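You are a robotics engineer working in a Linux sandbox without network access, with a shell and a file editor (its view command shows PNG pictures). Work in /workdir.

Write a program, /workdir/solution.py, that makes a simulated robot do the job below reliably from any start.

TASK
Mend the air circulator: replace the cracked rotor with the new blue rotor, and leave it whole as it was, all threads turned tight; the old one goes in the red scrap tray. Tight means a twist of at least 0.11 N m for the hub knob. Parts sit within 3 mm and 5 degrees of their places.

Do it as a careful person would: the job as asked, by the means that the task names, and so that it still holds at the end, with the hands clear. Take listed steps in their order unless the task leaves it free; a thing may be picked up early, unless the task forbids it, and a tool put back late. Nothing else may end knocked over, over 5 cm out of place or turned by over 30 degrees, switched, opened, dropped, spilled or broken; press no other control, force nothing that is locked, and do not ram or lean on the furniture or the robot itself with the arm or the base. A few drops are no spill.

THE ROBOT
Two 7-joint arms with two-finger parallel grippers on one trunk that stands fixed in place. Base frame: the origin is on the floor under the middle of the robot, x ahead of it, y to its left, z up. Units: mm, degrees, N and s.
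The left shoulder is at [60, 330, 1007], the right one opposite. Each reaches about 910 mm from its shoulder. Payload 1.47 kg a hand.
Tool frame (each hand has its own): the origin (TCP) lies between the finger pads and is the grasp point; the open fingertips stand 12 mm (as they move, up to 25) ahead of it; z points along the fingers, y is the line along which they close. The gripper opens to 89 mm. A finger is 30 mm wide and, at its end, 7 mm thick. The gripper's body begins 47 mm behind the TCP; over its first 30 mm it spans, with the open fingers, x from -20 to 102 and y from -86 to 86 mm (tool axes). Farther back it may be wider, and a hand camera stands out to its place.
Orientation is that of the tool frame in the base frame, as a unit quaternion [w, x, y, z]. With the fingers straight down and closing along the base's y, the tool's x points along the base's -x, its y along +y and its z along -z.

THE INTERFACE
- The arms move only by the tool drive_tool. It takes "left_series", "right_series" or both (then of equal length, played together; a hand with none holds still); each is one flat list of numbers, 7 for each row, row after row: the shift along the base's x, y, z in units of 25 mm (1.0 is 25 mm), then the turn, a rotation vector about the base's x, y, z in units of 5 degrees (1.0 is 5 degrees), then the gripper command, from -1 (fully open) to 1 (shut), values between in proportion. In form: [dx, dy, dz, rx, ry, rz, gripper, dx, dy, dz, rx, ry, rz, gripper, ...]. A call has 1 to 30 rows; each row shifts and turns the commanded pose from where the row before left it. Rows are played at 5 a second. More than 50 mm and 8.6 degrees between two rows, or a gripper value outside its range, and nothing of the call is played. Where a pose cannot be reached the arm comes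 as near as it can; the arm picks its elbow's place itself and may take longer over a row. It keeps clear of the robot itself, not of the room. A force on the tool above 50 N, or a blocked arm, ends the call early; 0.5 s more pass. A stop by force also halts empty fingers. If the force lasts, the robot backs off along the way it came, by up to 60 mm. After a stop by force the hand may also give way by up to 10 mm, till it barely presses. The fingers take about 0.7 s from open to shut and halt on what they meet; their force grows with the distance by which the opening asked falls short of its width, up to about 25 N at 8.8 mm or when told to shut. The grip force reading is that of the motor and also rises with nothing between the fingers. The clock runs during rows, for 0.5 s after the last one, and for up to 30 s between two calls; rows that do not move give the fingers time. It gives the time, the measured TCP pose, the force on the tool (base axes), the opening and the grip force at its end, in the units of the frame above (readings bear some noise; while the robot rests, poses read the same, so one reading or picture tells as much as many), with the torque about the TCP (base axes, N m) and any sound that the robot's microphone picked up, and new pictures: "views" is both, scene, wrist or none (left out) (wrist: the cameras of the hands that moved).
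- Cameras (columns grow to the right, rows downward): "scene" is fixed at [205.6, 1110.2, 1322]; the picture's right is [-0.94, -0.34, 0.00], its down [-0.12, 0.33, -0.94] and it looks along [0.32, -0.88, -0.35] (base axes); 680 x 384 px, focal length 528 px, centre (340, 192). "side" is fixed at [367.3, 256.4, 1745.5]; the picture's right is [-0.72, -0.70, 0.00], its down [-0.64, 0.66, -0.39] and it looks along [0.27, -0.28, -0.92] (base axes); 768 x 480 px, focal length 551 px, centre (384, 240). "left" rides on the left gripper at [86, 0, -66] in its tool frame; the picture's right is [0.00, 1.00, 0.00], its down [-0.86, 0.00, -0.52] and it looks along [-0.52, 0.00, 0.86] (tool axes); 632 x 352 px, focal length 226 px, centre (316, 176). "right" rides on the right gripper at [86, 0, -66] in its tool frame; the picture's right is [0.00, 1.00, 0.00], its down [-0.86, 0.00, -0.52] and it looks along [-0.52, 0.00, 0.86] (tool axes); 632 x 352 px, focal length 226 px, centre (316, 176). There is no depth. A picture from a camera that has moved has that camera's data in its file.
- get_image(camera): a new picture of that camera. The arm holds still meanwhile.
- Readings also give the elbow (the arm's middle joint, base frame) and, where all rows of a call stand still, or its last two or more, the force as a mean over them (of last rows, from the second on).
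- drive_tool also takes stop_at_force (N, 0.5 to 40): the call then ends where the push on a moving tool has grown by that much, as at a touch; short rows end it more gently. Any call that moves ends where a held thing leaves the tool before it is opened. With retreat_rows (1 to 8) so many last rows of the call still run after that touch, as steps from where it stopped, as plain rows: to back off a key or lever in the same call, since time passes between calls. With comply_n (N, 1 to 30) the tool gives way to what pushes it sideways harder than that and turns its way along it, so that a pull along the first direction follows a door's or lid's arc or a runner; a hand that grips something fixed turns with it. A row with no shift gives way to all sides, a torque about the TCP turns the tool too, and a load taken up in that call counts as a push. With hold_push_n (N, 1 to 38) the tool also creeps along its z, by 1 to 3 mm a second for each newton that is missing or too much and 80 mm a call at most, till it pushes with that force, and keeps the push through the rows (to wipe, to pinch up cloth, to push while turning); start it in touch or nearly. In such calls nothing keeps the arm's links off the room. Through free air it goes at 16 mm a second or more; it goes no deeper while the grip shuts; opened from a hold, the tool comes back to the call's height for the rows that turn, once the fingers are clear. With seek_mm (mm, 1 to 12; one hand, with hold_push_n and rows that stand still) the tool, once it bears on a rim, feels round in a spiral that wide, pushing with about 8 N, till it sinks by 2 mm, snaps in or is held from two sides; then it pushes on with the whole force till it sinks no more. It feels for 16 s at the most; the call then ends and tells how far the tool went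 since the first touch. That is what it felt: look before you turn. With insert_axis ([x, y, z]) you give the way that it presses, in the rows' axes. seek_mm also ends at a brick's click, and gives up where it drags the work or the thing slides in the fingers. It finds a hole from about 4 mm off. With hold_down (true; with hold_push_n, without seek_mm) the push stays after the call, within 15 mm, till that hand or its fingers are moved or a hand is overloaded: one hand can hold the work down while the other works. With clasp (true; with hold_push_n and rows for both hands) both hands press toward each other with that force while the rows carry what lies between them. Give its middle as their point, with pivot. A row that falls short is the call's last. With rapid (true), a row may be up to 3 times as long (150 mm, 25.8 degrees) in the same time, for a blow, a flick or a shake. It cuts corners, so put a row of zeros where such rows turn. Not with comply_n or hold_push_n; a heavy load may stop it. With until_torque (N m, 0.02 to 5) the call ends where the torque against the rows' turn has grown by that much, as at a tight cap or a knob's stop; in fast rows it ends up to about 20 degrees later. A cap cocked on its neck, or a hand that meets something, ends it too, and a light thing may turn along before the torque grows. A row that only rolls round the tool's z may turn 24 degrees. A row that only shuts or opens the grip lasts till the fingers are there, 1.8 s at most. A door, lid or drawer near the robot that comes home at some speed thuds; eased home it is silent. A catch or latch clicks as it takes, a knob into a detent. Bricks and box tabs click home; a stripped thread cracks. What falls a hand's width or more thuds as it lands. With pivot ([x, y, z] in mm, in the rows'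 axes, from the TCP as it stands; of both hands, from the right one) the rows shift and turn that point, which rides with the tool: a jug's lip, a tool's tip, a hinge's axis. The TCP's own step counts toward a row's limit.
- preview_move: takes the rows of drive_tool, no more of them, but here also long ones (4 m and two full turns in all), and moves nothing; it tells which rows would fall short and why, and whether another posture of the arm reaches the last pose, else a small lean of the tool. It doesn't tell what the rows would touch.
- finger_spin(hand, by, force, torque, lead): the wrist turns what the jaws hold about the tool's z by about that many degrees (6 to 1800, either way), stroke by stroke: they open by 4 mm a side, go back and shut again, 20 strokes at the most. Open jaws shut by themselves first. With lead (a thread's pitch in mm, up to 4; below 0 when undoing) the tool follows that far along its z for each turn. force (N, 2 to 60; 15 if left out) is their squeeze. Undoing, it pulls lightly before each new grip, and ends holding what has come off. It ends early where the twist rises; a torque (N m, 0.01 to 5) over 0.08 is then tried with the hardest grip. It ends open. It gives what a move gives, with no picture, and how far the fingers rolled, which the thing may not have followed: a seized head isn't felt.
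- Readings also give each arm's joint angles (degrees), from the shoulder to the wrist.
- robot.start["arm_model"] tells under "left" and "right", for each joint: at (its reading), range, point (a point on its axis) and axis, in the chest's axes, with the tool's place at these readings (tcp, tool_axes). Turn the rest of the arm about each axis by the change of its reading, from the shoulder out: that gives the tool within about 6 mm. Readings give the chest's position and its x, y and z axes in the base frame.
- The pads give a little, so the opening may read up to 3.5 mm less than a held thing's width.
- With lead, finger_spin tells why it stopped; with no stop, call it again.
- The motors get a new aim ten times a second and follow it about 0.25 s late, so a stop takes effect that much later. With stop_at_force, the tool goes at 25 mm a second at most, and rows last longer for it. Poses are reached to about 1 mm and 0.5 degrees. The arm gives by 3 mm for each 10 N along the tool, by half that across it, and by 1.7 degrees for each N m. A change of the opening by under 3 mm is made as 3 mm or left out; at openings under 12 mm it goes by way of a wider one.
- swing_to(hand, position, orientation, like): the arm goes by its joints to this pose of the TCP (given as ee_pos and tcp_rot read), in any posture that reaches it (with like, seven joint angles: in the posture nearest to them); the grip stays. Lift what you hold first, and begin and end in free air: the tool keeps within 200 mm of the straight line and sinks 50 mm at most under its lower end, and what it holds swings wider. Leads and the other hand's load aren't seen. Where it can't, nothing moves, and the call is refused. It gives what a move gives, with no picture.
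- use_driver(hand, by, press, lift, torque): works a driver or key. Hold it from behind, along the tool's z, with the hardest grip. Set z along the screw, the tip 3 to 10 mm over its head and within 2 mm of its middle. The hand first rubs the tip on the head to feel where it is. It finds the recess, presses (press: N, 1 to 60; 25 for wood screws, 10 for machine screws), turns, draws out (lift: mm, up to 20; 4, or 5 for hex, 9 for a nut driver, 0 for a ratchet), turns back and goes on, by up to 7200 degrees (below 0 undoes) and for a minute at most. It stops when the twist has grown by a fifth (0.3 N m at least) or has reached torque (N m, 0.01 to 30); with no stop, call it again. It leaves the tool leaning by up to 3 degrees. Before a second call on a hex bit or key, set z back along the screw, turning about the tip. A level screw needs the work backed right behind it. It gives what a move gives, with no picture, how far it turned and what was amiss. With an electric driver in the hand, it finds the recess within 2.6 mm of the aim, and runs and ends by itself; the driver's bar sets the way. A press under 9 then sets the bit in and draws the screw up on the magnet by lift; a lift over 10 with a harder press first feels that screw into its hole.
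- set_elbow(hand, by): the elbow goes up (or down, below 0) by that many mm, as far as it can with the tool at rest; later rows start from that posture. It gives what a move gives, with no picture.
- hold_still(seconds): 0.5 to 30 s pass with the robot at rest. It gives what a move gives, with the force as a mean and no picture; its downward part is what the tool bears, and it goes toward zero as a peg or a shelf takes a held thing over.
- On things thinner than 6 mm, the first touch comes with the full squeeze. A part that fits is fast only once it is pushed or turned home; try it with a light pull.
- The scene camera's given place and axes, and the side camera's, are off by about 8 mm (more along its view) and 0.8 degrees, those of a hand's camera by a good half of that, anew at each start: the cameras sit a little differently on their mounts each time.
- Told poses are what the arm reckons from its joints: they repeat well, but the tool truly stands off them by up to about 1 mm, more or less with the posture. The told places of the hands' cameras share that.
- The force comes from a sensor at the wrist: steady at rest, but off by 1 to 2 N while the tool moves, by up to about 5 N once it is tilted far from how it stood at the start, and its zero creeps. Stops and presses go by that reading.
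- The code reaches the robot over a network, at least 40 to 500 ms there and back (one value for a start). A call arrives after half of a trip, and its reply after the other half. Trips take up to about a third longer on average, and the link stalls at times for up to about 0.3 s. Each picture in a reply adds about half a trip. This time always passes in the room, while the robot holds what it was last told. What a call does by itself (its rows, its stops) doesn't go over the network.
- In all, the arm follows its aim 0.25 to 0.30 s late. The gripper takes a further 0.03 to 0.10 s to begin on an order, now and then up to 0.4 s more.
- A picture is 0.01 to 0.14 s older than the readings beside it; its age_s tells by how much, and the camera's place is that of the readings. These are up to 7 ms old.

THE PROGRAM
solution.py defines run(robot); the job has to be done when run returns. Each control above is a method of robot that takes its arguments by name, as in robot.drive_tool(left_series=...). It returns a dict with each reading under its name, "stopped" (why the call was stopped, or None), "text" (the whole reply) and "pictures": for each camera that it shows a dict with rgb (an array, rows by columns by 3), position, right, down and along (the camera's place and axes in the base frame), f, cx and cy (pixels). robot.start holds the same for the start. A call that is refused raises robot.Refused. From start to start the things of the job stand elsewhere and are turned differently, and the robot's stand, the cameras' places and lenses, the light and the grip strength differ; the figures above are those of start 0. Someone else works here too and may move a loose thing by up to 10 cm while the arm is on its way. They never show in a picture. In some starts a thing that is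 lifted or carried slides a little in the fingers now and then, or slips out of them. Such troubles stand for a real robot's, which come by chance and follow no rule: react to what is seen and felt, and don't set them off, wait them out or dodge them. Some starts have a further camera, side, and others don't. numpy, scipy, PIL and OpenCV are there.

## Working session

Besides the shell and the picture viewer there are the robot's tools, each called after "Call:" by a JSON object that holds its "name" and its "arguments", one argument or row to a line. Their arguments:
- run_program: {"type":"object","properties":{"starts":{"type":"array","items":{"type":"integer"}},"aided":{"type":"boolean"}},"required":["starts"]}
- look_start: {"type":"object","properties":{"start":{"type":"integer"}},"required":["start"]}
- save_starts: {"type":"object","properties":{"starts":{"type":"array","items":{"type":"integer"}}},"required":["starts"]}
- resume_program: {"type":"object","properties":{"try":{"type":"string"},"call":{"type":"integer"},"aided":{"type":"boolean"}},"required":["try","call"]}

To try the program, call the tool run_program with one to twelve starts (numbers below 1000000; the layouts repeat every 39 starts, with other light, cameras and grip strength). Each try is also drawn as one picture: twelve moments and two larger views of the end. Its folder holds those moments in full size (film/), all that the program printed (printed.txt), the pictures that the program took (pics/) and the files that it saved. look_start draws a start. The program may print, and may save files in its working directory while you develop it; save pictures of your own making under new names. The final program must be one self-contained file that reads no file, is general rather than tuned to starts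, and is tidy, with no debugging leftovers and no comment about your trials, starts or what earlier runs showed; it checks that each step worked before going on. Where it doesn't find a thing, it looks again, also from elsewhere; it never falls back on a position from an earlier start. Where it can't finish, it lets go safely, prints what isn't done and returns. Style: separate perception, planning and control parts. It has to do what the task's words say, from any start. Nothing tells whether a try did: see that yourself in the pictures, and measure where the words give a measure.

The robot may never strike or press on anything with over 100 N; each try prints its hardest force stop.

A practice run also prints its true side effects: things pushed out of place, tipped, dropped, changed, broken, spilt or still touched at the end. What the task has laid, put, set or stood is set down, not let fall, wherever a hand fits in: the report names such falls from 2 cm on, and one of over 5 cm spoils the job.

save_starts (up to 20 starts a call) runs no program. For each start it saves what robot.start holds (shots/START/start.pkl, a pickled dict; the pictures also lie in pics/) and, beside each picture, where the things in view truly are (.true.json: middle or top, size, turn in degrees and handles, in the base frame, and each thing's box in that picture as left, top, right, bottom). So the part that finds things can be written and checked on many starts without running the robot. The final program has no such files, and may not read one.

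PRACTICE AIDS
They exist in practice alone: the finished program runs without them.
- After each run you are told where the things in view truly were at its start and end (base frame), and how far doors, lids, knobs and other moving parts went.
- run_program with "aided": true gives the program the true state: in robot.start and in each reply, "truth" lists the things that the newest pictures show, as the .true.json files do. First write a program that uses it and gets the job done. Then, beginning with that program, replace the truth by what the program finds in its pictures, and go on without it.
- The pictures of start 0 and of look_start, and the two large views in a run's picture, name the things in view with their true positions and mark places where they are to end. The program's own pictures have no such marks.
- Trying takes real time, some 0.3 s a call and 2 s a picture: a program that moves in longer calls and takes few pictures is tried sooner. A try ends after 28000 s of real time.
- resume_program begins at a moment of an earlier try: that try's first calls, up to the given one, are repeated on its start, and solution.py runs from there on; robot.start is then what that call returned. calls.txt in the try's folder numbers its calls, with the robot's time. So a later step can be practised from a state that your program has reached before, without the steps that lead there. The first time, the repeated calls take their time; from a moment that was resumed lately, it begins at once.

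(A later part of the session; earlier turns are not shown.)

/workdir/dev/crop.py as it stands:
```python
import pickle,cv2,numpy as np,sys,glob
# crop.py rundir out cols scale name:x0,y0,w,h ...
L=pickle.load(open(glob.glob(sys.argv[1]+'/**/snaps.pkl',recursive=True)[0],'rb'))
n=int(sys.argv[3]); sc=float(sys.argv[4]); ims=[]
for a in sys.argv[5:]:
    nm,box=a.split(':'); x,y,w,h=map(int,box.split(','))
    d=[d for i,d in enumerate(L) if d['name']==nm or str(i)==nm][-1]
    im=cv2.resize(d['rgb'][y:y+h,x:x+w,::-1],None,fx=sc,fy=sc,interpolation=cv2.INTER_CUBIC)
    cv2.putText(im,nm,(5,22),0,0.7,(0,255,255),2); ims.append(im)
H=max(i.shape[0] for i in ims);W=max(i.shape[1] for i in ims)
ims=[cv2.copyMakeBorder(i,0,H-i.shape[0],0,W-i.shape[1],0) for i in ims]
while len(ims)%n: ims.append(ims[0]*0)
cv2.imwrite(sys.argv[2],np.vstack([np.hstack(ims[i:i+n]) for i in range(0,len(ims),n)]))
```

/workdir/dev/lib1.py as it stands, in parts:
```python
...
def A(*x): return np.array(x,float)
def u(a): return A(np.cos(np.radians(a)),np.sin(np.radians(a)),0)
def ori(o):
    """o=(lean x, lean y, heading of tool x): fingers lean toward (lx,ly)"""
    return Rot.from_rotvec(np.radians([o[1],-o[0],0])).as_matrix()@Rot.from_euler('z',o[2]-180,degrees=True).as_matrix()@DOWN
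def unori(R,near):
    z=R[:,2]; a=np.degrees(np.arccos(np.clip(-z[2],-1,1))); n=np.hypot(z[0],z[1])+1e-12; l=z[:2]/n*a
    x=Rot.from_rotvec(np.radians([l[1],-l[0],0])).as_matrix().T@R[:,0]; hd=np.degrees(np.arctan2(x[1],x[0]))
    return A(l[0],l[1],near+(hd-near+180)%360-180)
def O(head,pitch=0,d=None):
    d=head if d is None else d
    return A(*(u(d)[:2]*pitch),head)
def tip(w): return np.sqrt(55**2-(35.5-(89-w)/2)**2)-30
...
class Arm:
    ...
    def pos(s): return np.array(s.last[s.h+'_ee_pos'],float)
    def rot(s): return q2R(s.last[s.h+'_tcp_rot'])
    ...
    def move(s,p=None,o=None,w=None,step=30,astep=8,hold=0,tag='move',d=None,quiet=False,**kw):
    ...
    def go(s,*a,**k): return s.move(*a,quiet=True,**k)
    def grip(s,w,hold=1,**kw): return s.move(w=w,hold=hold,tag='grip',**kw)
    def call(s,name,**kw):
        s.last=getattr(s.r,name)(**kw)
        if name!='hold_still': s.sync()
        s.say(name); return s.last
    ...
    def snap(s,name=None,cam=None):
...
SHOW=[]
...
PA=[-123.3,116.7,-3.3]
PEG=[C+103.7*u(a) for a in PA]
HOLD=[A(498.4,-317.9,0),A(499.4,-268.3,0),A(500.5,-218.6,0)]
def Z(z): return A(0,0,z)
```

Call:
{"name": "resume_program", "arguments": {
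  "try": "runs/009_start0",
  "call": 109,
  "aided": true
}}

```text
start 0: the program ran to its end; ended at 408 s after 32 calls; force stops 0; side effects: wf rotor is still touched; picture: runs/010_start0/film.png
truly, at the start (base frame, mm): circulator motor middle [685.0, -179.0, 807.0], turned -93.0 degrees; new blue rotor middle [508.0, 117.0, 757.0], turned 53.0 degrees; wire guard middle [685.0, -179.0, 878.0], turned -93.0 degrees; hub knob middle [671.0, -178.0, 873.0], turned -93.0 degrees; guard peg middle [774.0, -184.0, 858.0], turned -93.0 degrees; guard peg middle [624.0, -85.0, 858.0], turned -93.0 degrees; guard peg middle [613.0, -265.0, 858.0], turned -93.0 degrees; cracked rotor middle [671.0, -178.0, 847.0], turned -93.0 degrees; scrap top [715.0, 263.0, 746.0], turned -91.0 degrees
truly, at the end (base frame, mm): circulator motor middle [685.0, -179.0, 807.0], turned -93.0 degrees; new blue rotor middle [671.0, -178.0, 847.0], turned -3.0 degrees; wire guard middle [663.0, -395.0, 770.0], turned -94.0 degrees; hub knob middle [601.0, -19.0, 753.0], turned -15.0 degrees; guard peg middle [500.0, -218.0, 760.0], turned -2.0 degrees; guard peg middle [499.0, -268.0, 760.0], turned 58.0 degrees; guard peg middle [499.0, -318.0, 760.0], turned -60.0 degrees; cracked rotor middle [694.0, 72.0, 757.0], turned -63.0 degrees; scrap top [715.0, 263.0, 746.0], turned -91.0 degrees; blue job board middle [638.0, -70.0, 743.0], turned -91.0 degrees; circulator leaflet middle [946.0, 7.0, 863.0], turned -93.0 degrees; red scrap tray middle [715.0, 263.0, 758.0], turned -91.0 degrees
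r move t 356.3 p [671.0, -178.3, 876.1] o [-0.2, 0.2, -0.1] F [0.2, 0.1, -0.4] M [0.01, 0.06, 0.01] w 55.5 0.1 j [13, 36, 1, 81, 0, 62, 14] 
r grip t 358.2 p [671.0, -178.5, 876.0] o [-0.2, 0.2, -0.1] F [0.1, -0.1, -0.3] M [0.01, 0.05, 0.01] w 42.0 24.8 j [13, 36, 1, 81, 0, 62, 14] 
r move t 361.8 p [670.5, -178.3, 924.2] o [-0.2, 0.2, -0.1] F [0.2, 0.0, -0.8] M [0.01, 0.05, 0.01] w 42.0 24.3 j [13, 33, 1, 77, 0, 69, 14] 
     truth oldup [('cracked rotor', [670.0, -178.0, 895.0], -93.0, 0)]
r move t 366.9 p [688.3, 69.0, 944.5] o [8.4, 5.4, 29.9] F [0.1, -0.1, -0.8] M [0.05, 0.04, 0.03] w 42.0 24.7 j [31, 66, 7, 20, -6, 83, 3] 
    TEXT ['right hand out of reach, approached as far as the arm can: row 1 (row 1: the arm is stretched; short by 2.0 mm and 5.0 degrees)']
r move t 371.0 p [689.6, 69.5, 787.1] o [8.4, 5.4, 29.9] F [0.7, 0.3, 0.4] M [0.03, 0.02, 0.03] w 42.0 24.4 j [31, 63, 2, 51, -2, 55, 3] STOP
    TEXT ['stopped in row 7 (right hand): touch']
r grip t 372.4 p [689.5, 69.5, 787.0] o [8.3, 5.3, 29.9] F [0.2, 0.0, -0.3] M [0.03, 0.04, 0.03] w 60.0 0.0 j [31, 63, 2, 51, -2, 55, 3] 
     truth olddown [('cracked rotor', [694.0, 72.0, 757.0], -63.0, 0)]
     truth shaft1 [('cracked rotor', [694.0, 72.0, 757.0], -63.0, 0)]
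     truth shaft2 [('cracked rotor', [694.0, 72.0, 757.0], -63.0, 0)]
     truth shaft3 [('cracked rotor', [694.0, 72.0, 757.0], -63.0, 0)]
     truth new1 [('new blue rotor', [508.0, 117.0, 757.0], 53.0, 0)]
r move t 391.5 p [508.4, 117.6, 784.9] o [0.3, -0.4, 53.3] F [0.3, 0.1, -0.2] M [0.0, 0.07, 0.01] w 60.0 0.1 j [37, 44, 10, 84, -9, 52, -2] 
r grip t 393.0 p [508.2, 117.7, 785.0] o [0.3, -0.3, 53.0] F [0.2, 0.0, -0.4] M [0.04, 0.06, 0.01] w 42.0 24.7 j [37, 44, 10, 84, -9, 52, -2] 
     truth newgrip [('new blue rotor', [508.0, 117.0, 757.0], 53.0, 0)]
r move t 395.4 p [508.2, 117.3, 804.4] o [0.3, -0.3, 53.0] F [0.2, 0.2, -1.0] M [-0.01, 0.06, 0.01] w 42.0 24.0 j [37, 42, 10, 83, -9, 54, -2] 
r move t 401.6 p [671.4, -177.8, 919.9] o [-0.0, -0.1, -3.2] F [0.2, 0.1, -0.8] M [0.01, 0.05, 0.01] w 42.0 24.8 j [18, 34, -5, 77, 3, 68, 15] 
     truth newover [('new blue rotor', [671.0, -178.0, 892.0], -3.0, 0)]
r move t 407.9 p [671.8, -177.7, 875.0] o [-0.0, -0.1, -3.2] F [0.5, 0.0, 0.0] M [0.0, 0.06, 0.02] w 42.0 24.6 j [18, 36, -5, 81, 3, 62, 15] STOP
    TEXT ['stopped in row 26 (right hand): touch']
     truth newon [('new blue rotor', [671.0, -178.0, 847.0], -3.0, 0)]
```

```bash
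cd /workdir; R=$(ls -d runs/* | tail -1); echo $R; tail -1 $R/calls.txt; python3 dev/crop.py $R dev/a.png 3 2 oldup:160,80,310,240 shaft1:160,40,310,240 shaft2:160,60,310,240 newgrip:160,80,310,240 newover:160,80,310,240 newon:160,80,310,240
```

```text
runs/010_start0
141 408.1 s get_image
```

View /workdir/dev/a.png

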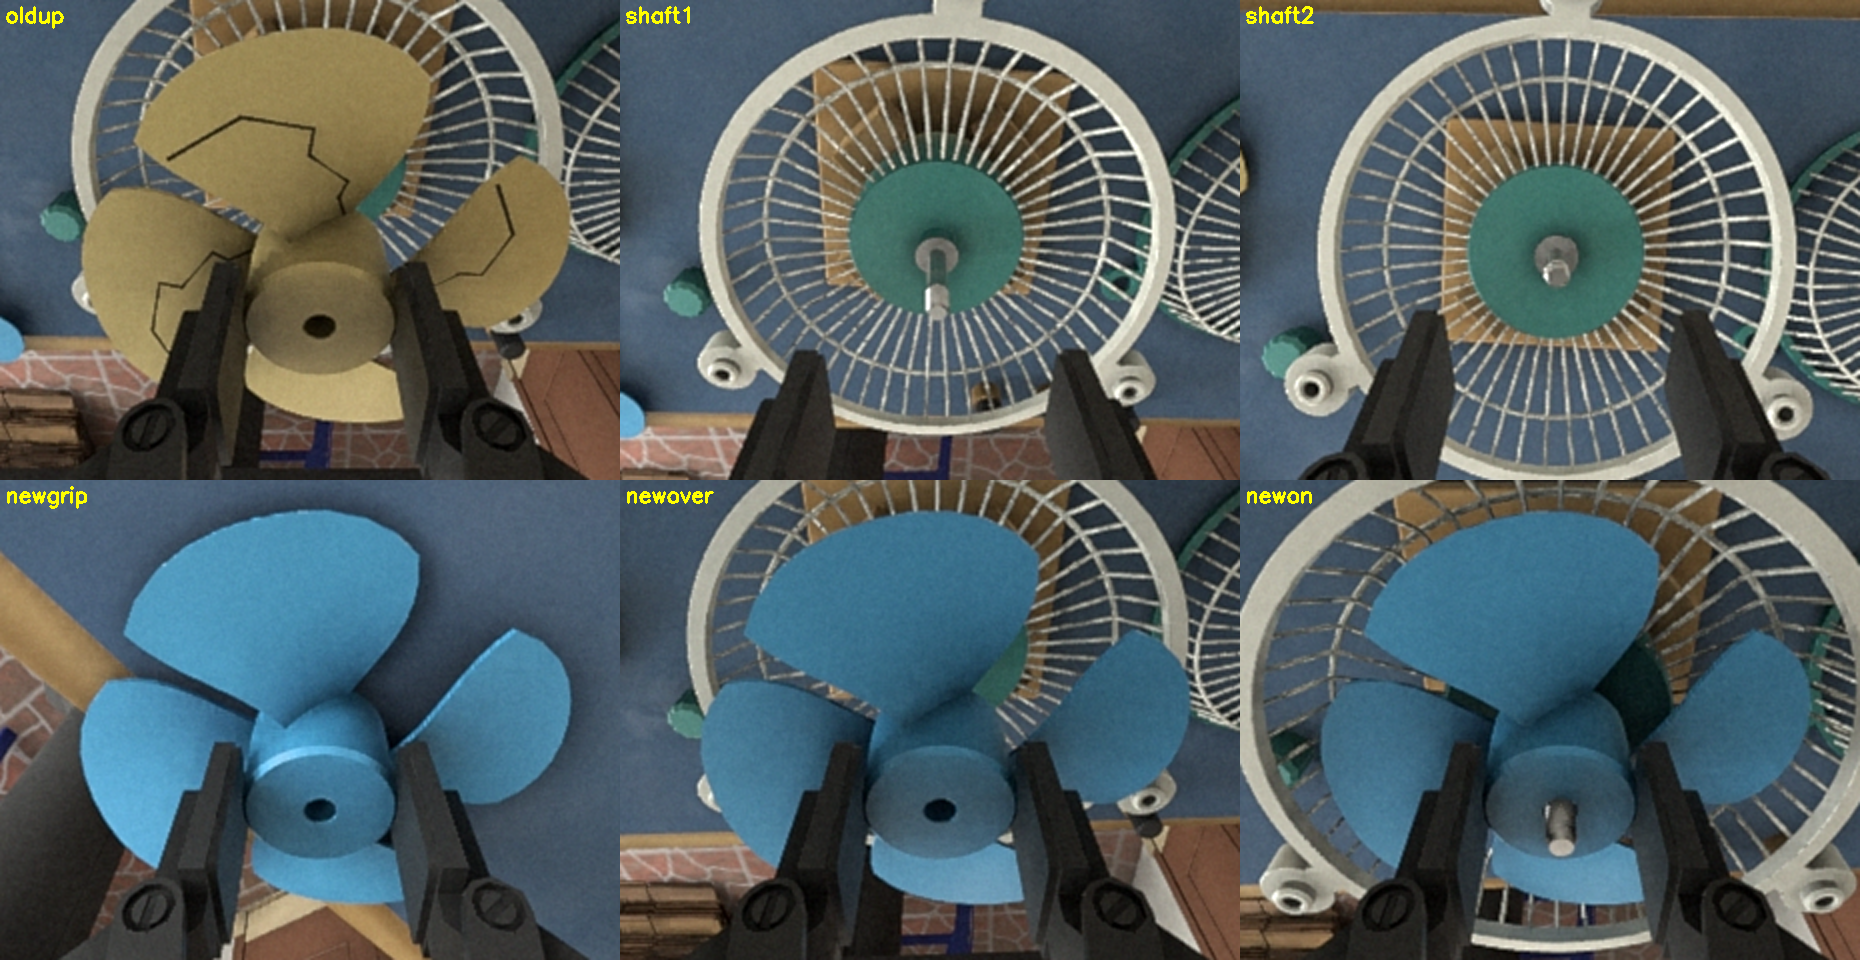

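```bash
cd /workdir; cat > dev/exp1.py <<'E'
def run(robot):
    L=Arm(robot,'left');R=Arm(robot,'right')
    SHOW[:]=['new blue rotor','hub knob']
    R.grip(56); R.go(d=[0,0,60]); R.snap('newdone')
    K=A(600.7,-19.2,0)
    R.go(K+Z(935),O(90)); R.go(K+Z(810),w=44); R.snap('k'); R.move(K+Z(747+tip(28)),step=4,stop_at_force=3,hold=2); R.grip(0); R.snap('kgrip')
    R.go(K+Z(935)); R.go(C+Z(935),O(90)); R.move(C+Z(877+5+tip(28)),hold=2); R.snap('kover')
    R.move(d=[0,0,-12],step=2,stop_at_force=4,hold=2); R.snap('kon')
    for i in range(5):
        r=R.call('finger_spin',hand='right',by=1800,force=15,lead=1.5,torque=0.15); R.snap('k1')
        if r['stopped']: break
E
cat dev/lib1.py dev/exp1.py > solution.py
```

```text
(no output)
```

Call:
{"name": "resume_program", "arguments": {
  "try": "runs/010_start0",
  "call": 141,
  "aided": true
}}

```text
start 0: the program ran to its end; ended at 576 s after 21 calls; force stops 0; side effects: none; picture: runs/011_start0/film.png
truly, at the start (base frame, mm): circulator motor middle [685.0, -179.0, 807.0], turned -93.0 degrees; new blue rotor middle [508.0, 117.0, 757.0], turned 53.0 degrees; wire guard middle [685.0, -179.0, 878.0], turned -93.0 degrees; hub knob middle [671.0, -178.0, 873.0], turned -93.0 degrees; guard peg middle [774.0, -184.0, 858.0], turned -93.0 degrees; guard peg middle [624.0, -85.0, 858.0], turned -93.0 degrees; guard peg middle [613.0, -265.0, 858.0], turned -93.0 degrees; cracked rotor middle [671.0, -178.0, 847.0], turned -93.0 degrees; scrap top [715.0, 263.0, 746.0], turned -91.0 degrees
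truly, at the end (base frame, mm): circulator motor middle [685.0, -179.0, 807.0], turned -93.0 degrees; new blue rotor middle [671.0, -178.0, 847.0], turned -3.0 degrees; wire guard middle [663.0, -395.0, 770.0], turned -94.0 degrees; hub knob middle [671.0, -178.0, 873.0], turned -13.0 degrees; guard peg middle [500.0, -218.0, 760.0], turned -2.0 degrees; guard peg middle [499.0, -268.0, 760.0], turned 58.0 degrees; guard peg middle [499.0, -318.0, 760.0], turned -60.0 degrees; cracked rotor middle [694.0, 72.0, 757.0], turned -63.0 degrees; scrap top [715.0, 263.0, 746.0], turned -91.0 degrees; blue job board middle [638.0, -70.0, 743.0], turned -91.0 degrees; circulator leaflet middle [946.0, 7.0, 863.0], turned -93.0 degrees; red scrap tray middle [715.0, 263.0, 758.0], turned -91.0 degrees
r grip t 409.5 p [671.6, -177.8, 874.8] o [-0.0, -0.1, -3.2] F [0.3, 0.1, -0.3] M [0.01, 0.07, 0.02] w 56.1 0.1 j [18, 36, -5, 81, 3, 62, 15] 
     truth newdone [('new blue rotor', [671.0, -178.0, 847.0], -3.0, 0), ('hub knob', [601.0, -19.0, 753.0], -15.0, 0)]
     truth k [('new blue rotor', [671.0, -178.0, 847.0], -3.0, 0), ('hub knob', [601.0, -19.0, 753.0], -15.0, 0)]
r move t 419.4 p [601.0, -19.4, 771.8] o [0.0, 0.0, 90.0] F [0.3, 0.2, -0.2] M [-0.01, 0.08, 0.02] w 44.1 0.0 j [20, 43, 11, 87, -10, 49, -53] 
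r grip t 420.8 p [601.0, -19.4, 771.8] o [0.0, 0.0, 90.0] F [0.3, 0.2, -0.2] M [0.0, 0.07, 0.01] w 26.7 25.5 j [20, 43, 11, 87, -10, 49, -53] 
     truth kgrip [('new blue rotor', [671.0, -178.0, 847.0], -3.0, 0), ('hub knob', [601.0, -19.0, 753.0], -15.0, 0)]
r move t 426.3 p [671.0, -178.3, 906.3] o [0.0, 0.0, 90.0] F [0.3, 0.2, -0.6] M [-0.01, 0.06, 0.02] w 26.7 25.5 j [5, 34, 11, 79, -6, 66, -72] 
     truth kover [('new blue rotor', [671.0, -178.0, 847.0], -3.0, 0), ('hub knob', [671.0, -178.0, 888.0], -15.0, 0)]
r move t 428.3 p [670.2, -178.2, 898.9] o [0.0, 0.0, 90.0] F [0.4, 0.3, -0.3] M [-0.01, 0.11, 0.03] w 26.7 25.0 j [5, 35, 11, 80, -7, 65, -72] STOP
    TEXT ['stopped in row 5 (right hand): touch']
     truth kon [('new blue rotor', [671.0, -178.0, 847.0], -3.0, 0), ('hub knob', [671.0, -178.0, 881.0], -15.0, 0)]
r finger_spin t 492.3 p [670.4, -178.0, 895.0] o [-0.4, 0.4, -159.6] F [0.4, 0.2, -0.5] M [-0.02, 0.09, 0.01] w 41.7 0.1 j [32, 37, -25, 79, 17, 67, 163] 
    TEXT ['fingers rolled: 1150.0', 'strokes: 7']
     truth k1 [('new blue rotor', [671.0, -178.0, 847.0], -3.0, 0), ('hub knob', [671.0, -178.0, 877.0], -84.0, 0)]
r finger_spin t 553.0 p [670.8, -177.7, 892.1] o [0.6, -0.2, -160.1] F [0.4, 0.1, -0.4] M [0.0, 0.07, 0.01] w 41.7 0.1 j [32, 37, -25, 81, 16, 64, 165] 
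    TEXT ['fingers rolled: 900.0', 'strokes: 6']
     truth k1 [('new blue rotor', [671.0, -178.0, 847.0], -3.0, 0), ('hub knob', [671.0, -178.0, 874.0], 95.0, 0)]
r finger_spin t 575.7 p [670.4, -177.2, 891.9] o [0.1, -0.2, -86.2] F [0.3, 0.3, -0.4] M [-0.02, 0.06, 0.01] w 41.7 0.0 j [23, 35, -12, 80, 7, 64, 96] STOP
    TEXT ['fingers rolled: 84.0', 'strokes: 3', 'stopped: the twist at the wrist rose to the torque asked for']
     truth k1 [('new blue rotor', [671.0, -178.0, 847.0], -3.0, 0), ('hub knob', [671.0, -178.0, 873.0], -13.0, 0)]
```

```bash
cd /workdir; tail -1 runs/011_start0/calls.txt; cat > dev/exp1.py <<'E'
def run(robot):
    L=Arm(robot,'left');R=Arm(robot,'right')
    SHOW[:]=['new blue rotor','hub knob','circulator motor']
    R.go(C+Z(891.9),O(R.o[2]),w=42); R.go(o=O(60)); R.move(hold=3); R.grip(0,hold=3)
    for i in range(30):
        r=R.go(o=R.o-A(0,0,2 if i<10 else 4),hold=2)
        print(i,round(unori(R.rot(),R.o[2])[2],1),r['right_moment'][2],r['right_width'],end=' | ')
        if i%3==2: R.snap('t')
E
cat dev/lib1.py dev/exp1.py > solution.py
```

```text
162 575.9 s get_image
```

Call:
{"name": "resume_program", "arguments": {
  "try": "runs/011_start0",
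  "call": 162,
  "aided": true
}}

```text
start 0: the program ran to its end; ended at 629 s after 44 calls; force stops 0; side effects: wf knob is still touched; picture: runs/012_start0/film.png
truly, at the start (base frame, mm): circulator motor middle [685.0, -179.0, 807.0], turned -93.0 degrees; new blue rotor middle [508.0, 117.0, 757.0], turned 53.0 degrees; wire guard middle [685.0, -179.0, 878.0], turned -93.0 degrees; hub knob middle [671.0, -178.0, 873.0], turned -93.0 degrees; guard peg middle [774.0, -184.0, 858.0], turned -93.0 degrees; guard peg middle [624.0, -85.0, 858.0], turned -93.0 degrees; guard peg middle [613.0, -265.0, 858.0], turned -93.0 degrees; cracked rotor middle [671.0, -178.0, 847.0], turned -93.0 degrees; scrap top [715.0, 263.0, 746.0], turned -91.0 degrees
truly, at the end (base frame, mm): circulator motor middle [685.0, -179.0, 807.0], turned -94.0 degrees; new blue rotor middle [671.0, -178.0, 847.0], turned -3.0 degrees; wire guard middle [663.0, -396.0, 770.0], turned -94.0 degrees; hub knob middle [671.0, -178.0, 873.0], turned -16.0 degrees; guard peg middle [500.0, -218.0, 760.0], turned -2.0 degrees; guard peg middle [499.0, -268.0, 760.0], turned 58.0 degrees; guard peg middle [499.0, -318.0, 760.0], turned -60.0 degrees; cracked rotor middle [694.0, 72.0, 757.0], turned -63.0 degrees; scrap top [715.0, 263.0, 746.0], turned -91.0 degrees; blue job board middle [639.0, -70.0, 743.0], turned -91.0 degrees; circulator leaflet middle [946.0, 7.0, 863.0], turned -93.0 degrees; red scrap tray middle [715.0, 263.0, 758.0], turned -91.0 degrees
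9, 0.01] w 41.7 0.1 j [4, 35, 13, 80, -8, 64, -41] 
r grip t 585.0 p [670.2, -178.0, 892.2] o [-0.2, 0.1, 59.8] F [-1.9, 0.9, 0.1] M [0.01, 0.16, 0.09] w 27.3 25.1 j [4, 35, 13, 80, -8, 64, -41] 
0 58.3 0.13 27.3 | 1 56.5 0.36 27.3 | 2 54.4 0.33 27.6 |      truth t [('circulator motor', [685.0, -179.0, 807.0], -93.0, 0), ('new blue rotor', [671.0, -178.0, 847.0], -3.0, 0), ('hub knob', [671.0, -178.0, 873.0], -16.0, 0)]
3 52.3 0.34 27.6 | 4 50.4 0.35 27.6 | 5 48.3 0.32 27.9 |      truth t [('circulator motor', [685.0, -179.0, 807.0], -94.0, 0), ('new blue rotor', [671.0, -178.0, 847.0], -3.0, 0), ('hub knob', [671.0, -178.0, 873.0], -16.0, 0)]
6 46.5 0.25 27.9 | 7 44.2 0.27 27.9 | 8 41.9 0.21 27.9 |      truth t [('circulator motor', [685.0, -179.0, 807.0], -94.0, 0), ('new blue rotor', [671.0, -178.0, 847.0], -3.0, 0), ('hub knob', [671.0, -178.0, 873.0], -16.0, 0)]
9 40.2 0.22 27.9 | 10 36.2 0.19 27.6 | 11 31.9 0.1 27.3 |      truth t [('circulator motor', [685.0, -179.0, 807.0], -94.0, 0), ('new blue rotor', [671.0, -178.0, 847.0], -3.0, 0), ('hub knob', [671.0, -178.0, 873.0], -16.0, 0)]
12 28.4 0.24 27.3 | 13 24.6 0.41 27.6 | 14 20.3 0.29 27.6 |      truth t [('circulator motor', [685.0, -179.0, 807.0], -94.0, 0), ('new blue rotor', [671.0, -178.0, 847.0], -3.0, 0), ('hub knob', [671.0, -178.0, 873.0], -16.0, 0)]
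15 16.3 0.32 27.9 | 16 12.4 0.23 27.9 | 17 8.1 0.17 27.6 |      truth t [('circulator motor', [685.0, -179.0, 807.0], -94.0, 0), ('new blue rotor', [671.0, -178.0, 847.0], -3.0, 0), ('hub knob', [671.0, -178.0, 873.0], -16.0, 0)]
18 4.1 0.09 27.6 | 19 0.2 0.23 27.3 | 20 -3.4 0.42 27.3 |      truth t [('circulator motor', [685.0, -179.0, 807.0], -94.0, 0), ('new blue rotor', [671.0, -178.0, 847.0], -3.0, 0), ('hub knob', [671.0, -178.0, 873.0], -16.0, 0)]
21 -7.6 0.31 27.6 | 22 -11.6 0.25 27.9 | 23 -15.9 0.21 27.9 |      truth t [('circulator motor', [685.0, -179.0, 807.0], -94.0, 0), ('new blue rotor', [671.0, -178.0, 847.0], -3.0, 0), ('hub knob', [671.0, -178.0, 873.0], -16.0, 0)]
24 -19.9 0.25 27.9 | 25 -23.8 0.16 27.6 | 26 -28.2 0.09 27.3 |      truth t [('circulator motor', [685.0, -179.0, 807.0], -94.0, 0), ('new blue rotor', [671.0, -178.0, 847.0], -3.0, 0), ('hub knob', [671.0, -178.0, 873.0], -16.0, 0)]
27 -31.8 0.26 27.3 | 28 -35.5 0.38 27.6 | 29 -39.7 0.31 27.6 |      truth t [('circulator motor', [685.0, -179.0, 807.0], -94.0, 0), ('new blue rotor', [671.0, -178.0, 847.0], -3.0, 0), ('hub knob', [671.0, -178.0, 873.0], -16.0, 0)]
```

```bash
cd /workdir; cat > dev/exp1.py <<'E'
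def run(robot):
    L=Arm(robot,'left');R=Arm(robot,'right')
    SHOW[:]=['hub knob']
    R.go(C+Z(891.9),O(R.o[2]),w=42); R.go(o=O(43)); R.move(hold=3); R.grip(0,hold=3)
    for sg,n in ((1,16),(-1,22)):
      for i in range(n):
        r=R.go(o=R.o+A(0,0,3*sg),hold=3)
        print(round(unori(R.rot(),R.o[2])[2],1),r['right_moment'][2],r['right_width'],end=' | ')
        if i%4==3: R.snap('t')
E
cat dev/lib1.py dev/exp1.py > solution.py
```

```text
(no output)
```

Call:
{"name": "resume_program", "arguments": {
  "try": "runs/011_start0",
  "call": 162,
  "aided": true
}}

```text
start 0: the program ran to its end; ended at 647 s after 51 calls; force stops 0; side effects: wf knob is still touched; picture: runs/013_start0/film.png
truly, at the start (base frame, mm): circulator motor middle [685.0, -179.0, 807.0], turned -93.0 degrees; new blue rotor middle [508.0, 117.0, 757.0], turned 53.0 degrees; wire guard middle [685.0, -179.0, 878.0], turned -93.0 degrees; hub knob middle [671.0, -178.0, 873.0], turned -93.0 degrees; guard peg middle [774.0, -184.0, 858.0], turned -93.0 degrees; guard peg middle [624.0, -85.0, 858.0], turned -93.0 degrees; guard peg middle [613.0, -265.0, 858.0], turned -93.0 degrees; cracked rotor middle [671.0, -178.0, 847.0], turned -93.0 degrees; scrap top [715.0, 263.0, 746.0], turned -91.0 degrees
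truly, at the end (base frame, mm): circulator motor middle [685.0, -179.0, 807.0], turned -94.0 degrees; new blue rotor middle [671.0, -178.0, 847.0], turned -3.0 degrees; wire guard middle [663.0, -396.0, 770.0], turned -94.0 degrees; hub knob middle [671.0, -178.0, 873.0], turned -16.0 degrees; guard peg middle [500.0, -218.0, 760.0], turned -2.0 degrees; guard peg middle [499.0, -268.0, 760.0], turned 58.0 degrees; guard peg middle [499.0, -318.0, 760.0], turned -60.0 degrees; cracked rotor middle [694.0, 72.0, 757.0], turned -63.0 degrees; scrap top [715.0, 263.0, 746.0], turned -91.0 degrees; blue job board middle [638.0, -71.0, 743.0], turned -91.0 degrees; circulator leaflet middle [946.0, 7.0, 863.0], turned -93.0 degrees; red scrap tray middle [715.0, 263.0, 758.0], turned -91.0 degrees
r move t 582.7 p [670.7, -177.8, 892.0] o [-0.2, -0.2, 43.0] F [0.2, 0.1, -0.4] M [0.01, 0.04, 0.02] w 41.7 0.1 j [6, 35, 10, 80, -6, 65, -25] 
r grip t 584.4 p [670.5, -177.6, 892.0] o [-0.3, -0.1, 43.1] F [-0.6, 0.7, -0.1] M [0.01, 0.07, 0.01] w 27.9 25.2 j [6, 35, 10, 80, -6, 65, -25] 
45.6 -0.14 27.9 | 48.7 -0.15 27.9 | 51.8 -0.1 27.9 | 54.8 -0.07 27.9 |      truth t [('hub knob', [671.0, -178.0, 873.0], -1.0, 0)]
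57.6 -0.1 27.9 | 60.9 -0.06 27.9 | 63.8 -0.04 27.9 | 66.8 -0.01 27.9 |      truth t [('hub knob', [671.0, -178.0, 873.0], 10.0, 0)]
69.9 0.0 27.9 | 72.9 0.0 27.9 | 75.9 0.0 27.9 | 78.8 0.0 27.9 |      truth t [('hub knob', [671.0, -178.0, 873.0], 23.0, 0)]
81.9 -0.01 27.9 | 84.8 -0.01 27.9 | 88.1 0.0 27.9 | 90.8 0.0 27.9 |      truth t [('hub knob', [671.0, -178.0, 873.0], 35.0, 0)]
88.1 0.03 27.9 | 85.1 0.01 27.9 | 81.9 0.04 27.9 | 79.0 0.02 27.9 |      truth t [('hub knob', [671.0, -178.0, 873.0], 23.0, 0)]
75.9 0.02 27.9 | 73.0 0.03 27.9 | 70.2 0.03 27.9 | 67.2 0.05 27.9 |      truth t [('hub knob', [671.0, -178.0, 873.0], 11.0, 0)]
64.1 0.05 27.9 | 61.1 0.07 27.9 | 58.2 0.09 27.9 | 55.2 0.13 27.9 |      truth t [('hub knob', [671.0, -178.0, 873.0], -1.0, 0)]
52.1 0.14 27.9 | 49.3 0.13 27.9 | 46.2 0.11 27.9 | 43.2 0.14 27.6 |      truth t [('hub knob', [671.0, -178.0, 873.0], -11.0, 0)]
40.2 0.09 27.6 | 37.0 0.04 27.3 | 34.3 0.14 27.3 | 31.3 0.13 27.3 |      truth t [('hub knob', [671.0, -178.0, 873.0], -16.0, 0)]
28.5 0.28 27.3 | 25.5 0.35 27.3 |
```

```bash
cd /workdir; cat > dev/exp1.py <<'E'
def run(robot):
    L=Arm(robot,'left');R=Arm(robot,'right')
    SHOW[:]=['wire guard']
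    R.go(C+Z(950)); R.go(o=O(0),w=62)
    G=A(649.7,-394.7,0)
    R.go(G+Z(950)); R.go(G+Z(850)); R.snap('g'); R.move(G+Z(810.8),hold=2); R.grip(0); R.go(G+Z(970)); R.go(C+Z(970)); R.move(C+Z(935),hold=2); R.snap('gover')
    for d,a in (((0,0),0),((1.2,0),0),((0,2),0),((0,0),1.5),((-3,0),0),((0,0),-3),((0,0),0)):
        R.go(C+Z(927)+A(*d,0),O(a),hold=2); print(d,a); R.move(d=[0,0,-12],step=2,stop_at_force=5,hold=2); R.snap('gon'); R.go(d=[0,0,0.5]) 
        if (d,a)!=((0,0),0) or 0: R.go(d=[0,0,6])
        else: z=R.pos()[2]; R.go(d=[0,0,6])
    R.move(d=[0,0,-12],step=2,stop_at_force=5,hold=2); R.grip(62); R.go(d=[0,0,40]); R.snap('gdone')
    SHOW[:]=['guard peg']
    for i,(head,pitch) in enumerate(((56.7,0),(-63.3,0),(-3.3,18))):
        o=O(head,pitch); M=ori(o)
        pad=PEG[i]+Z(860.5+(2 if pitch else 0))+u(PA[i])*(3 if pitch else 1)
        tcp=pad-M[:,2]*tip(19)
        off=M.T@(PEG[i]+Z(841)-tcp)
        o2=O(90,pitch); M2=ori(o2)
        R.go(HOLD[i]+Z(930)-M2@off,o2,w=34); R.go(HOLD[i]+Z(780)-M2@off);R.move(HOLD[i]+Z(743)-M2@off,hold=2); R.grip(0); R.snap('pg')
        R.go(d=[0,0,25],step=5); R.go(HOLD[i]+Z(900)-M2@off); R.go(tcp+Z(60),o); 
        e=[A(0,0,0),A(1.5,0,0),A(0,2.5,0)][i]
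        R.move(tcp+Z(17)+e,hold=2); R.snap('pover')
        if i==0:
            for k in range(12): R.move(d=[0,0,-2],hold=2)
        else:
            R.move(d=[0,0,-22],step=2,stop_at_force=3,hold=2)
            R.move(hold=10,hold_push_n=14,seek_mm=4,insert_axis=[0,0,-1])
        R.snap('pin'); R.grip(34); R.go(d=[0,0,50]); R.snap('pdone')
E
cat dev/lib1.py dev/exp1.py > solution.py
```

```text
(no output)
```

Call:
{"name": "resume_program", "arguments": {
  "try": "runs/011_start0",
  "call": 162,
  "aided": true
}}

```text
start 0: the program ran to its end; ended at 728 s after 108 calls; force stops 0; side effects: none; picture: runs/014_start0/film.png
truly, at the start (base frame, mm): circulator motor middle [685.0, -179.0, 807.0], turned -93.0 degrees; new blue rotor middle [508.0, 117.0, 757.0], turned 53.0 degrees; wire guard middle [685.0, -179.0, 878.0], turned -93.0 degrees; hub knob middle [671.0, -178.0, 873.0], turned -93.0 degrees; guard peg middle [774.0, -184.0, 858.0], turned -93.0 degrees; guard peg middle [624.0, -85.0, 858.0], turned -93.0 degrees; guard peg middle [613.0, -265.0, 858.0], turned -93.0 degrees; cracked rotor middle [671.0, -178.0, 847.0], turned -93.0 degrees; scrap top [715.0, 263.0, 746.0], turned -91.0 degrees
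truly, at the end (base frame, mm): circulator motor middle [685.0, -179.0, 807.0], turned -93.0 degrees; new blue rotor middle [671.0, -178.0, 847.0], turned -3.0 degrees; wire guard middle [685.0, -178.0, 878.0], turned -93.0 degrees; hub knob middle [671.0, -178.0, 873.0], turned -13.0 degrees; guard peg middle [776.0, -184.0, 864.0], turned -97.0 degrees; guard peg middle [624.0, -85.0, 862.0], turned -95.0 degrees; guard peg middle [614.0, -265.0, 858.0], turned -93.0 degrees; cracked rotor middle [694.0, 72.0, 757.0], turned -63.0 degrees; scrap top [715.0, 263.0, 746.0], turned -91.0 degrees; blue job board middle [639.0, -70.0, 743.0], turned -91.0 degrees; circulator leaflet middle [946.0, 7.0, 863.0], turned -93.0 degrees; red scrap tray middle [715.0, 263.0, 758.0], turned -91.0 degrees
.9 24.9 j [21, 32, 2, 85, -1, 62, 87] STOP
    TEXT ['the right tool went since the first touch: [-1.3, 0.2, -9.1]', 'stopped in row 11 (right hand): it sank and bears again, or is held from two sides; the commanded pose is now the measured one']
     truth pin [('guard peg', [500.0, -218.0, 760.0], -2.0, 0), ('guard peg', [625.0, -85.0, 862.0], -95.0, 2), ('guard peg', [614.0, -265.0, 858.0], -93.0, 1)]
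r grip t 699.5 p [623.9, -84.2, 889.0] o [-0.0, 0.2, -63.2] F [0.4, 0.2, -0.3] M [-0.01, 0.09, 0.01] w 33.6 0.0 j [21, 32, 2, 85, -1, 62, 87] 
     truth pdone [('guard peg', [500.0, -218.0, 760.0], -2.0, 0), ('guard peg', [624.0, -85.0, 862.0], -95.0, 1), ('guard peg', [614.0, -265.0, 858.0], -93.0, 1)]
r move t 709.0 p [499.9, -224.3, 787.7] o [0.3, 17.9, 90.1] F [0.3, 0.2, -0.2] M [-0.01, 0.04, 0.03] w 33.6 0.1 j [-2, 14, 10, 133, 29, 32, -106] 
r grip t 710.6 p [499.8, -224.4, 787.7] o [0.3, 17.9, 90.1] F [0.0, 0.2, -0.3] M [-0.02, 0.02, 0.03] w 18.9 25.4 j [-2, 14, 10, 133, 29, 32, -106] 
     truth pg [('guard peg', [500.0, -218.0, 760.0], -3.0, 0), ('guard peg', [624.0, -85.0, 862.0], -95.0, 1), ('guard peg', [614.0, -265.0, 858.0], -93.0, 1)]
r move t 719.3 p [769.0, -183.2, 903.4] o [17.9, -1.2, -3.1] F [0.3, 0.2, -0.2] M [-0.01, 0.07, 0.02] w 18.9 24.4 j [16, 42, -4, 73, -2, 47, 17] 
     truth pover [('guard peg', [774.0, -183.0, 876.0], -96.0, 8), ('guard peg', [624.0, -85.0, 862.0], -95.0, 1), ('guard peg', [614.0, -265.0, 858.0], -93.0, 1)]
r move t 721.5 p [769.1, -183.0, 898.2] o [17.9, -1.2, -3.1] F [0.5, 0.0, 0.3] M [0.02, 0.08, 0.02] w 18.9 24.9 j [16, 42, -4, 73, -2, 47, 17] STOP
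    TEXT ['stopped in row 6 (right hand): touch']
r move t 724.6 p [770.3, -183.4, 891.0] o [19.3, -1.2, -3.3] F [0.5, 0.1, 0.3] M [-0.04, 0.0, 0.02] w 18.9 24.9 j [16, 42, -5, 75, -3, 44, 18] STOP
    TEXT ['the right tool went since the first touch: [0.9, -0.4, -7.1]', 'stopped in row 11 (right hand): it sank and bears again, or is held from two sides; the commanded pose is now the measured one']
     truth pin [('guard peg', [776.0, -184.0, 864.0], -97.0, 6), ('guard peg', [624.0, -85.0, 862.0], -95.0, 1), ('guard peg', [614.0, -265.0, 858.0], -93.0, 1)]
r grip t 726.3 p [770.3, -183.4, 891.0] o [19.3, -1.2, -3.3] F [0.3, 0.2, -0.4] M [-0.01, 0.04, 0.02] w 33.6 0.0 j [16, 42, -5, 75, -3, 44, 18] 
     truth pdone [('guard peg', [776.0, -184.0, 864.0], -97.0, 5), ('guard peg', [624.0, -85.0, 862.0], -95.0, 1), ('guard peg', [614.0, -265.0, 858.0], -93.0, 1)]
```

```bash
cd /workdir; R=$(ls -d runs/* | tail -1); echo $R; grep -v "touch'\]" $R/printed.txt | sed 's/ j \[.*\]//; s/.guard peg., //g' | cut -c1-200 | head -50
```

```text
runs/014_start0
     truth g [('wire guard', [663.0, -395.0, 770.0], -94.0, 0)]
r move t 585.9 p [649.6, -394.2, 810.9] o [0.1, -0.1, 0.0] F [0.4, 0.2, -0.5] M [-0.01, 0.08, 0.01] w 62.4 0.0 
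r grip t 587.8 p [649.4, -394.4, 811.1] o [0.1, 0.0, 0.0] F [0.2, 0.5, -0.2] M [-0.13, 0.18, -0.01] w 45.9 24.2 
r move t 593.8 p [671.1, -178.0, 935.1] o [0.1, -0.1, 0.0] F [0.5, 0.2, -1.6] M [-0.02, 0.09, 0.01] w 45.9 25.1 
     truth gover [('wire guard', [684.0, -179.0, 895.0], -94.0, 0)]
(0, 0) 0
r move t 597.7 p [671.3, -178.2, 919.1] o [0.1, -0.0, -0.1] F [0.1, -0.2, 0.0] M [0.08, 0.05, 0.03] w 45.9 24.8 STOP
     truth gon [('wire guard', [685.0, -179.0, 878.0], -94.0, 0)]
(1.2, 0) 0
r move t 603.2 p [672.0, -178.2, 920.3] o [0.0, -0.1, 0.0] F [0.1, 0.1, -2.0] M [0.01, 0.12, 0.05] w 45.9 24.4 STOP
     truth gon [('wire guard', [685.0, -179.0, 880.0], -94.0, 0)]
(0, 2) 0
r move t 608.6 p [671.5, -176.8, 921.8] o [0.0, -0.1, 0.0] F [0.2, -0.4, -1.5] M [0.02, 0.14, 0.07] w 45.9 24.9 STOP
     truth gon [('wire guard', [685.0, -178.0, 881.0], -94.0, 0)]
(0, 0) 1.5
r move t 614.2 p [671.3, -177.8, 922.6] o [0.3, -0.1, 1.3] F [0.6, 0.3, -1.1] M [0.03, 0.08, -0.11] w 45.9 24.9 STOP
     truth gon [('wire guard', [685.0, -179.0, 882.0], -92.0, 0)]
(-3, 0) 0
r move t 619.6 p [667.5, -178.2, 923.5] o [-0.3, 0.1, 0.3] F [0.4, 0.0, 0.1] M [-0.08, 0.06, 0.04] w 45.9 24.5 STOP
     truth gon [('wire guard', [681.0, -179.0, 883.0], -93.0, 0)]
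(0, 0) -3
r move t 624.9 p [671.0, -177.9, 923.7] o [0.2, 0.1, -3.1] F [0.6, 0.4, -0.4] M [-0.05, 0.0, 0.05] w 45.9 25.0 STOP
     truth gon [('wire guard', [684.0, -180.0, 883.0], -97.0, 0)]
(0, 0) 0
r move t 630.7 p [671.1, -178.1, 919.2] o [-0.1, -0.0, 0.1] F [0.5, 0.3, -0.2] M [0.12, -0.02, -0.02] w 45.9 24.7 STOP
     truth gon [('wire guard', [684.0, -179.0, 878.0], -94.0, 0)]
r move t 635.0 p [671.7, -178.1, 919.2] o [0.0, 0.0, 0.1] F [0.9, 0.2, -0.9] M [-0.02, 0.09, 0.04] w 45.9 25.1 STOP
r grip t 636.3 p [671.7, -178.1, 919.2] o [-0.1, -0.0, 0.1] F [0.6, 0.1, -0.4] M [0.01, 0.12, 0.01] w 62.1 0.1 
     truth gdone [('wire guard', [685.0, -179.0, 878.0], -94.0, 0)]
r move t 644.4 p [499.0, -318.5, 787.5] o [0.1, -0.2, 89.8] F [0.3, 0.3, -0.2] M [-0.02, 0.07, 0.02] w 33.9 0.0 
r grip t 645.9 p [499.1, -318.5, 787.7] o [0.1, -0.2, 89.8] F [0.3, 0.2, -0.2] M [-0.02, 0.05, 0.01] w 19.2 24.6 
     truth pg [([500.0, -218.0, 760.0], -2.0, 0), ([499.0, -268.0, 760.0], 58.0, 0), ([499.0, -318.0, 760.0], -60.0, 2)]
r move t 653.2 p [613.7, -265.3, 902.4] o [0.0, 0.0, 56.6] F [0.2, 0.2, -0.4] M [0.0, 0.06, 0.02] w 19.2 24.8 
     truth pover [([500.0, -218.0, 760.0], -2.0, 0), ([499.0, -268.0, 760.0], 58.0, 0), ([614.0, -265.0, 876.0], -93.0, 2)]
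r move t 654.9 p [613.9, -265.3, 900.8] o [0.1, 0.1, 56.6] F [0.3, 0.4, -0.4] M [-0.04, 0.08, 0.01] w 19.2 24.6 
r move t 656.4 p [613.9, -265.0, 898.6] o [0.1, 0.1, 56.6] F [0.3, 0.2, -0.3] M [-0.02, 0.08, 0.02] w 19.2 24.7 
r move t 657.8 p [613.6, -265.3, 896.8] o [0.0, 0.0, 56.6] F [-0.8, 0.1, 0.2] M [-0.06, 0.13, 0.02] w 19.2 25.0 
r move t 659.1 p [613.5, -265.3, 895.8] o [0.0, 0.0, 56.6] F [-0.5, 0.1, 2.1] M [-0.04, 0.12, 0.02] w 19.2 25.4 
r move t 660.5 p [613.4, -265.3, 894.5] o [0.1, -0.1, 56.6] F [-0.8, 0.0, 3.9] M [-0.03, 0.15, 0.02] w 19.2 24.7 
r move t 661.9 p [613.3, -265.4, 891.6] o [0.1, -0.1, 56.6] F [-0.3, 0.1, 2.4] M [-0.03, 0.1, 0.01] w 19.2 24.8 
r move t 663.2 p [613.3, -265.4, 891.1] o [0.1, -0.1, 56.6] F [-1.2, -0.1, 4.5] M [-0.03, 0.13, 0.01] w 19.2 24.7 
r move t 664.6 p [613.4, -265.2, 890.5] o [0.1, -0.1, 56.6] F [-2.4, -0.2, 6.7] M [-0.04, 0.17, 0.02] w 19.2 25.0 
r move t 666.0 p [613.5, -265.2, 889.7] o [0.1, -0.1, 56.6] F [-3.8, -0.4, 9.2] M [-0.05, 0.22, 0.02] w 19.2 25.3 
r move t 667.3 p [613.6, -265.1, 889.3] o [0.1, -0.1, 56.6] F [-4.7, -0.5, 11.2] M [-0.05, 0.25, 0.02] w 18.9 24.9 
r move t 668.7 p [613.7, -264.8, 888.8] o [0.1, -0.1, 56.6] F [-6.0, -0.5, 14.0] M [-0.06, 0.31, 0.02] w 18.9 25.0 
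r move t 670.0 p [613.6, -264.8, 885.0] o [0.1, 0.1, 56.7] F [-6.2, 0.0, 11.6] M [0.04, 0.26, 0.02] w 18.9 24.7 
    TEXT ['heard: snap']
     truth pin [([500.0, -218.0, 760.0], -2.0, 0), ([499.0, -268.0, 760.0], 58.0, 0), ([614.0, -265.0, 858.0], -93.0, 2)]
r grip t 672.5 p [613.5, -264.7, 885.1] o [0.1, 0.1, 56.6] F [0.4, 0.2, -0.2] M [-0.02, 0.09, 0.02] w 33.6 0.1 
     truth pdone [([500.0, -218.0, 760.0], -2.0, 0), ([499.0, -268.0, 760.0], 58.0, 0), ([614.0, -265.0, 858.0], -93.0, 1)]
```

```bash
cd /workdir; tail -24 runs/014_start0/calls.txt | tr '\n' ';'; cat > dev/exp1.py <<'E'
def run(robot):
    L=Arm(robot,'left');R=Arm(robot,'right')
    SHOW[:]=['guard peg','circulator motor']
    o=O(-3.3,18); M=ori(o)
    R.go(o=o,w=0,hold=3)
    low=M@A(-11.5,0,24.5)
    R.go(PEG[2]+Z(890)-low); R.snap('a')
    R.move(d=[0,0,-15],step=2,stop_at_force=3,hold=2); print(R.pos()+low)
    for k in range(7):
        r=R.move(d=[0,0,-2],hold=2)
        if 'snap' in r['text']: break
    print(R.pos()+low); R.snap('b'); R.go(d=[0,0,60]); R.snap('c')
    o=O(-63.3,0); M=ori(o)
    tcp=PEG[1]+Z(860.5+4)-M[:,2]*tip(19)
    R.go(d=[-50,0,30]); R.go(tcp+Z(60),o,w=34); R.move(tcp,hold=2); R.grip(0)
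    R.move(hold=12,hold_push_n=20,comply_n=2); R.snap('d'); R.grip(34); R.go(d=[0,0,60]); R.snap('e')
E
cat dev/lib1.py dev/exp1.py > solution.py
```

```text
247 691.5 s drive_tool;248 691.6 s get_image;249 693.6 s drive_tool;250 697.6 s drive_tool;251 697.8 s get_image;252 699.5 s drive_tool;253 700.7 s drive_tool;254 700.9 s get_image;255 705.7 s drive_tool;256 707.5 s drive_tool;257 709.0 s drive_tool;258 710.6 s drive_tool;259 710.8 s get_image;260 712.7 s drive_tool;261 714.4 s drive_tool;262 717.8 s drive_tool;263 719.3 s drive_tool;264 719.5 s get_image;265 721.5 s drive_tool;266 724.6 s drive_tool;267 724.8 s get_image;268 726.3 s drive_tool;269 727.5 s drive_tool;270 727.7 s get_image;
```

Call:
{"name": "resume_program", "arguments": {
  "try": "runs/014_start0",
  "call": 270,
  "aided": true
}}

```text
start 0: the program ran to its end; ended at 758 s after 23 calls; force stops 0; side effects: none; picture: runs/015_start0/film.png
truly, at the start (base frame, mm): circulator motor middle [685.0, -179.0, 807.0], turned -93.0 degrees; new blue rotor middle [508.0, 117.0, 757.0], turned 53.0 degrees; wire guard middle [685.0, -179.0, 878.0], turned -93.0 degrees; hub knob middle [671.0, -178.0, 873.0], turned -93.0 degrees; guard peg middle [774.0, -184.0, 858.0], turned -93.0 degrees; guard peg middle [624.0, -85.0, 858.0], turned -93.0 degrees; guard peg middle [613.0, -265.0, 858.0], turned -93.0 degrees; cracked rotor middle [671.0, -178.0, 847.0], turned -93.0 degrees; scrap top [715.0, 263.0, 746.0], turned -91.0 degrees
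truly, at the end (base frame, mm): circulator motor middle [685.0, -179.0, 807.0], turned -93.0 degrees; new blue rotor middle [672.0, -178.0, 847.0], turned -3.0 degrees; wire guard middle [685.0, -178.0, 878.0], turned -93.0 degrees; hub knob middle [671.0, -178.0, 873.0], turned -13.0 degrees; guard peg middle [776.0, -184.0, 864.0], turned -97.0 degrees; guard peg middle [625.0, -85.0, 858.0], turned -95.0 degrees; guard peg middle [614.0, -265.0, 858.0], turned -93.0 degrees; cracked rotor middle [694.0, 72.0, 757.0], turned -63.0 degrees; scrap top [715.0, 263.0, 746.0], turned -91.0 degrees; blue job board middle [639.0, -70.0, 743.0], turned -91.0 degrees; circulator leaflet middle [946.0, 7.0, 863.0], turned -93.0 degrees; red scrap tray middle [715.0, 263.0, 758.0], turned -91.0 degrees
-184.5, 908.9] o [18.0, -1.1, -3.4] F [0.1, 0.0, 2.2] M [-0.01, 0.07, 0.02] w 0.0 19.2 j [15, 44, -4, 68, -2, 50, 17] 
r move t 735.4 p [778.3, -184.6, 908.8] o [18.2, -1.1, -3.2] F [-0.1, -0.1, 4.3] M [-0.01, 0.12, 0.02] w 0.0 19.3 j [15, 43, -4, 69, -2, 49, 17] 
r move t 736.7 p [778.6, -184.6, 908.7] o [18.2, -1.1, -3.2] F [-1.5, -0.4, 6.4] M [-0.02, 0.17, 0.03] w 0.0 19.1 j [15, 44, -4, 68, -2, 49, 17] 
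r move t 738.0 p [778.4, -184.6, 908.6] o [18.3, -1.1, -3.2] F [-0.9, -0.2, 8.2] M [-0.01, 0.16, 0.03] w 0.0 19.0 j [15, 43, -4, 69, -2, 49, 17] 
r move t 739.4 p [778.7, -184.6, 908.5] o [18.4, -1.0, -3.2] F [-1.5, -0.2, 10.2] M [-0.02, 0.17, 0.03] w 0.0 19.2 j [15, 43, -4, 69, -2, 49, 17] 
r move t 740.8 p [778.8, -184.6, 908.5] o [18.5, -1.0, -3.2] F [-2.6, -0.6, 12.2] M [-0.02, 0.22, 0.03] w 0.0 19.0 j [15, 43, -4, 69, -2, 49, 17] 
r move t 742.1 p [778.7, -184.5, 908.3] o [18.5, -1.0, -3.2] F [-3.1, -0.6, 13.3] M [-0.04, 0.24, 0.03] w 0.0 18.8 j [15, 43, -4, 69, -2, 49, 17] 
[ 775.33934826 -184.30622604  881.44541992]
     truth b [('circulator motor', [685.0, -179.0, 807.0], -93.0, 0), ('guard peg', [776.0, -184.0, 864.0], -97.0, 6), ('guard peg', [625.0, -85.0, 862.0], -95.0, 0), ('guard peg', [614.0, -265.0, 858.0], -93.0, 1)]
     truth c [('circulator motor', [685.0, -179.0, 807.0], -93.0, 0), ('guard peg', [776.0, -184.0, 864.0], -97.0, 3), ('guard peg', [625.0, -85.0, 862.0], -95.0, 0), ('guard peg', [614.0, -265.0, 858.0], -93.0, 1)]
r move t 749.6 p [623.7, -85.7, 889.5] o [0.1, -0.1, -63.3] F [0.5, 0.1, -0.4] M [-0.01, 0.1, 0.02] w 33.9 0.0 j [31, 32, -9, 85, 5, 62, 83] 
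r grip t 750.9 p [623.8, -85.7, 889.8] o [0.1, -0.1, -63.3] F [0.5, 0.2, 0.1] M [0.0, 0.09, 0.02] w 18.9 24.8 j [31, 32, -9, 85, 5, 62, 83] 
r move t 754.3 p [624.4, -85.5, 884.9] o [0.4, 0.2, -63.3] F [-0.8, -0.7, 19.9] M [-0.08, 0.18, 0.03] w 18.9 25.1 j [31, 32, -9, 86, 6, 61, 83] 
    TEXT ['heard: snap']
     truth d [('circulator motor', [685.0, -179.0, 807.0], -93.0, 0), ('guard peg', [776.0, -184.0, 864.0], -97.0, 3), ('guard peg', [625.0, -85.0, 858.0], -95.0, 0), ('guard peg', [614.0, -265.0, 858.0], -93.0, 1)]
r grip t 756.6 p [624.4, -85.5, 884.9] o [0.4, 0.2, -63.3] F [0.5, 0.2, -0.5] M [-0.01, 0.1, 0.02] w 33.6 0.1 j [31, 32, -9, 86, 6, 61, 83] 
     truth e [('circulator motor', [685.0, -179.0, 807.0], -93.0, 0), ('guard peg', [776.0, -184.0, 864.0], -97.0, 3), ('guard peg', [625.0, -85.0, 858.0], -95.0, 0), ('guard peg', [614.0, -265.0, 858.0], -93.0, 1)]
```

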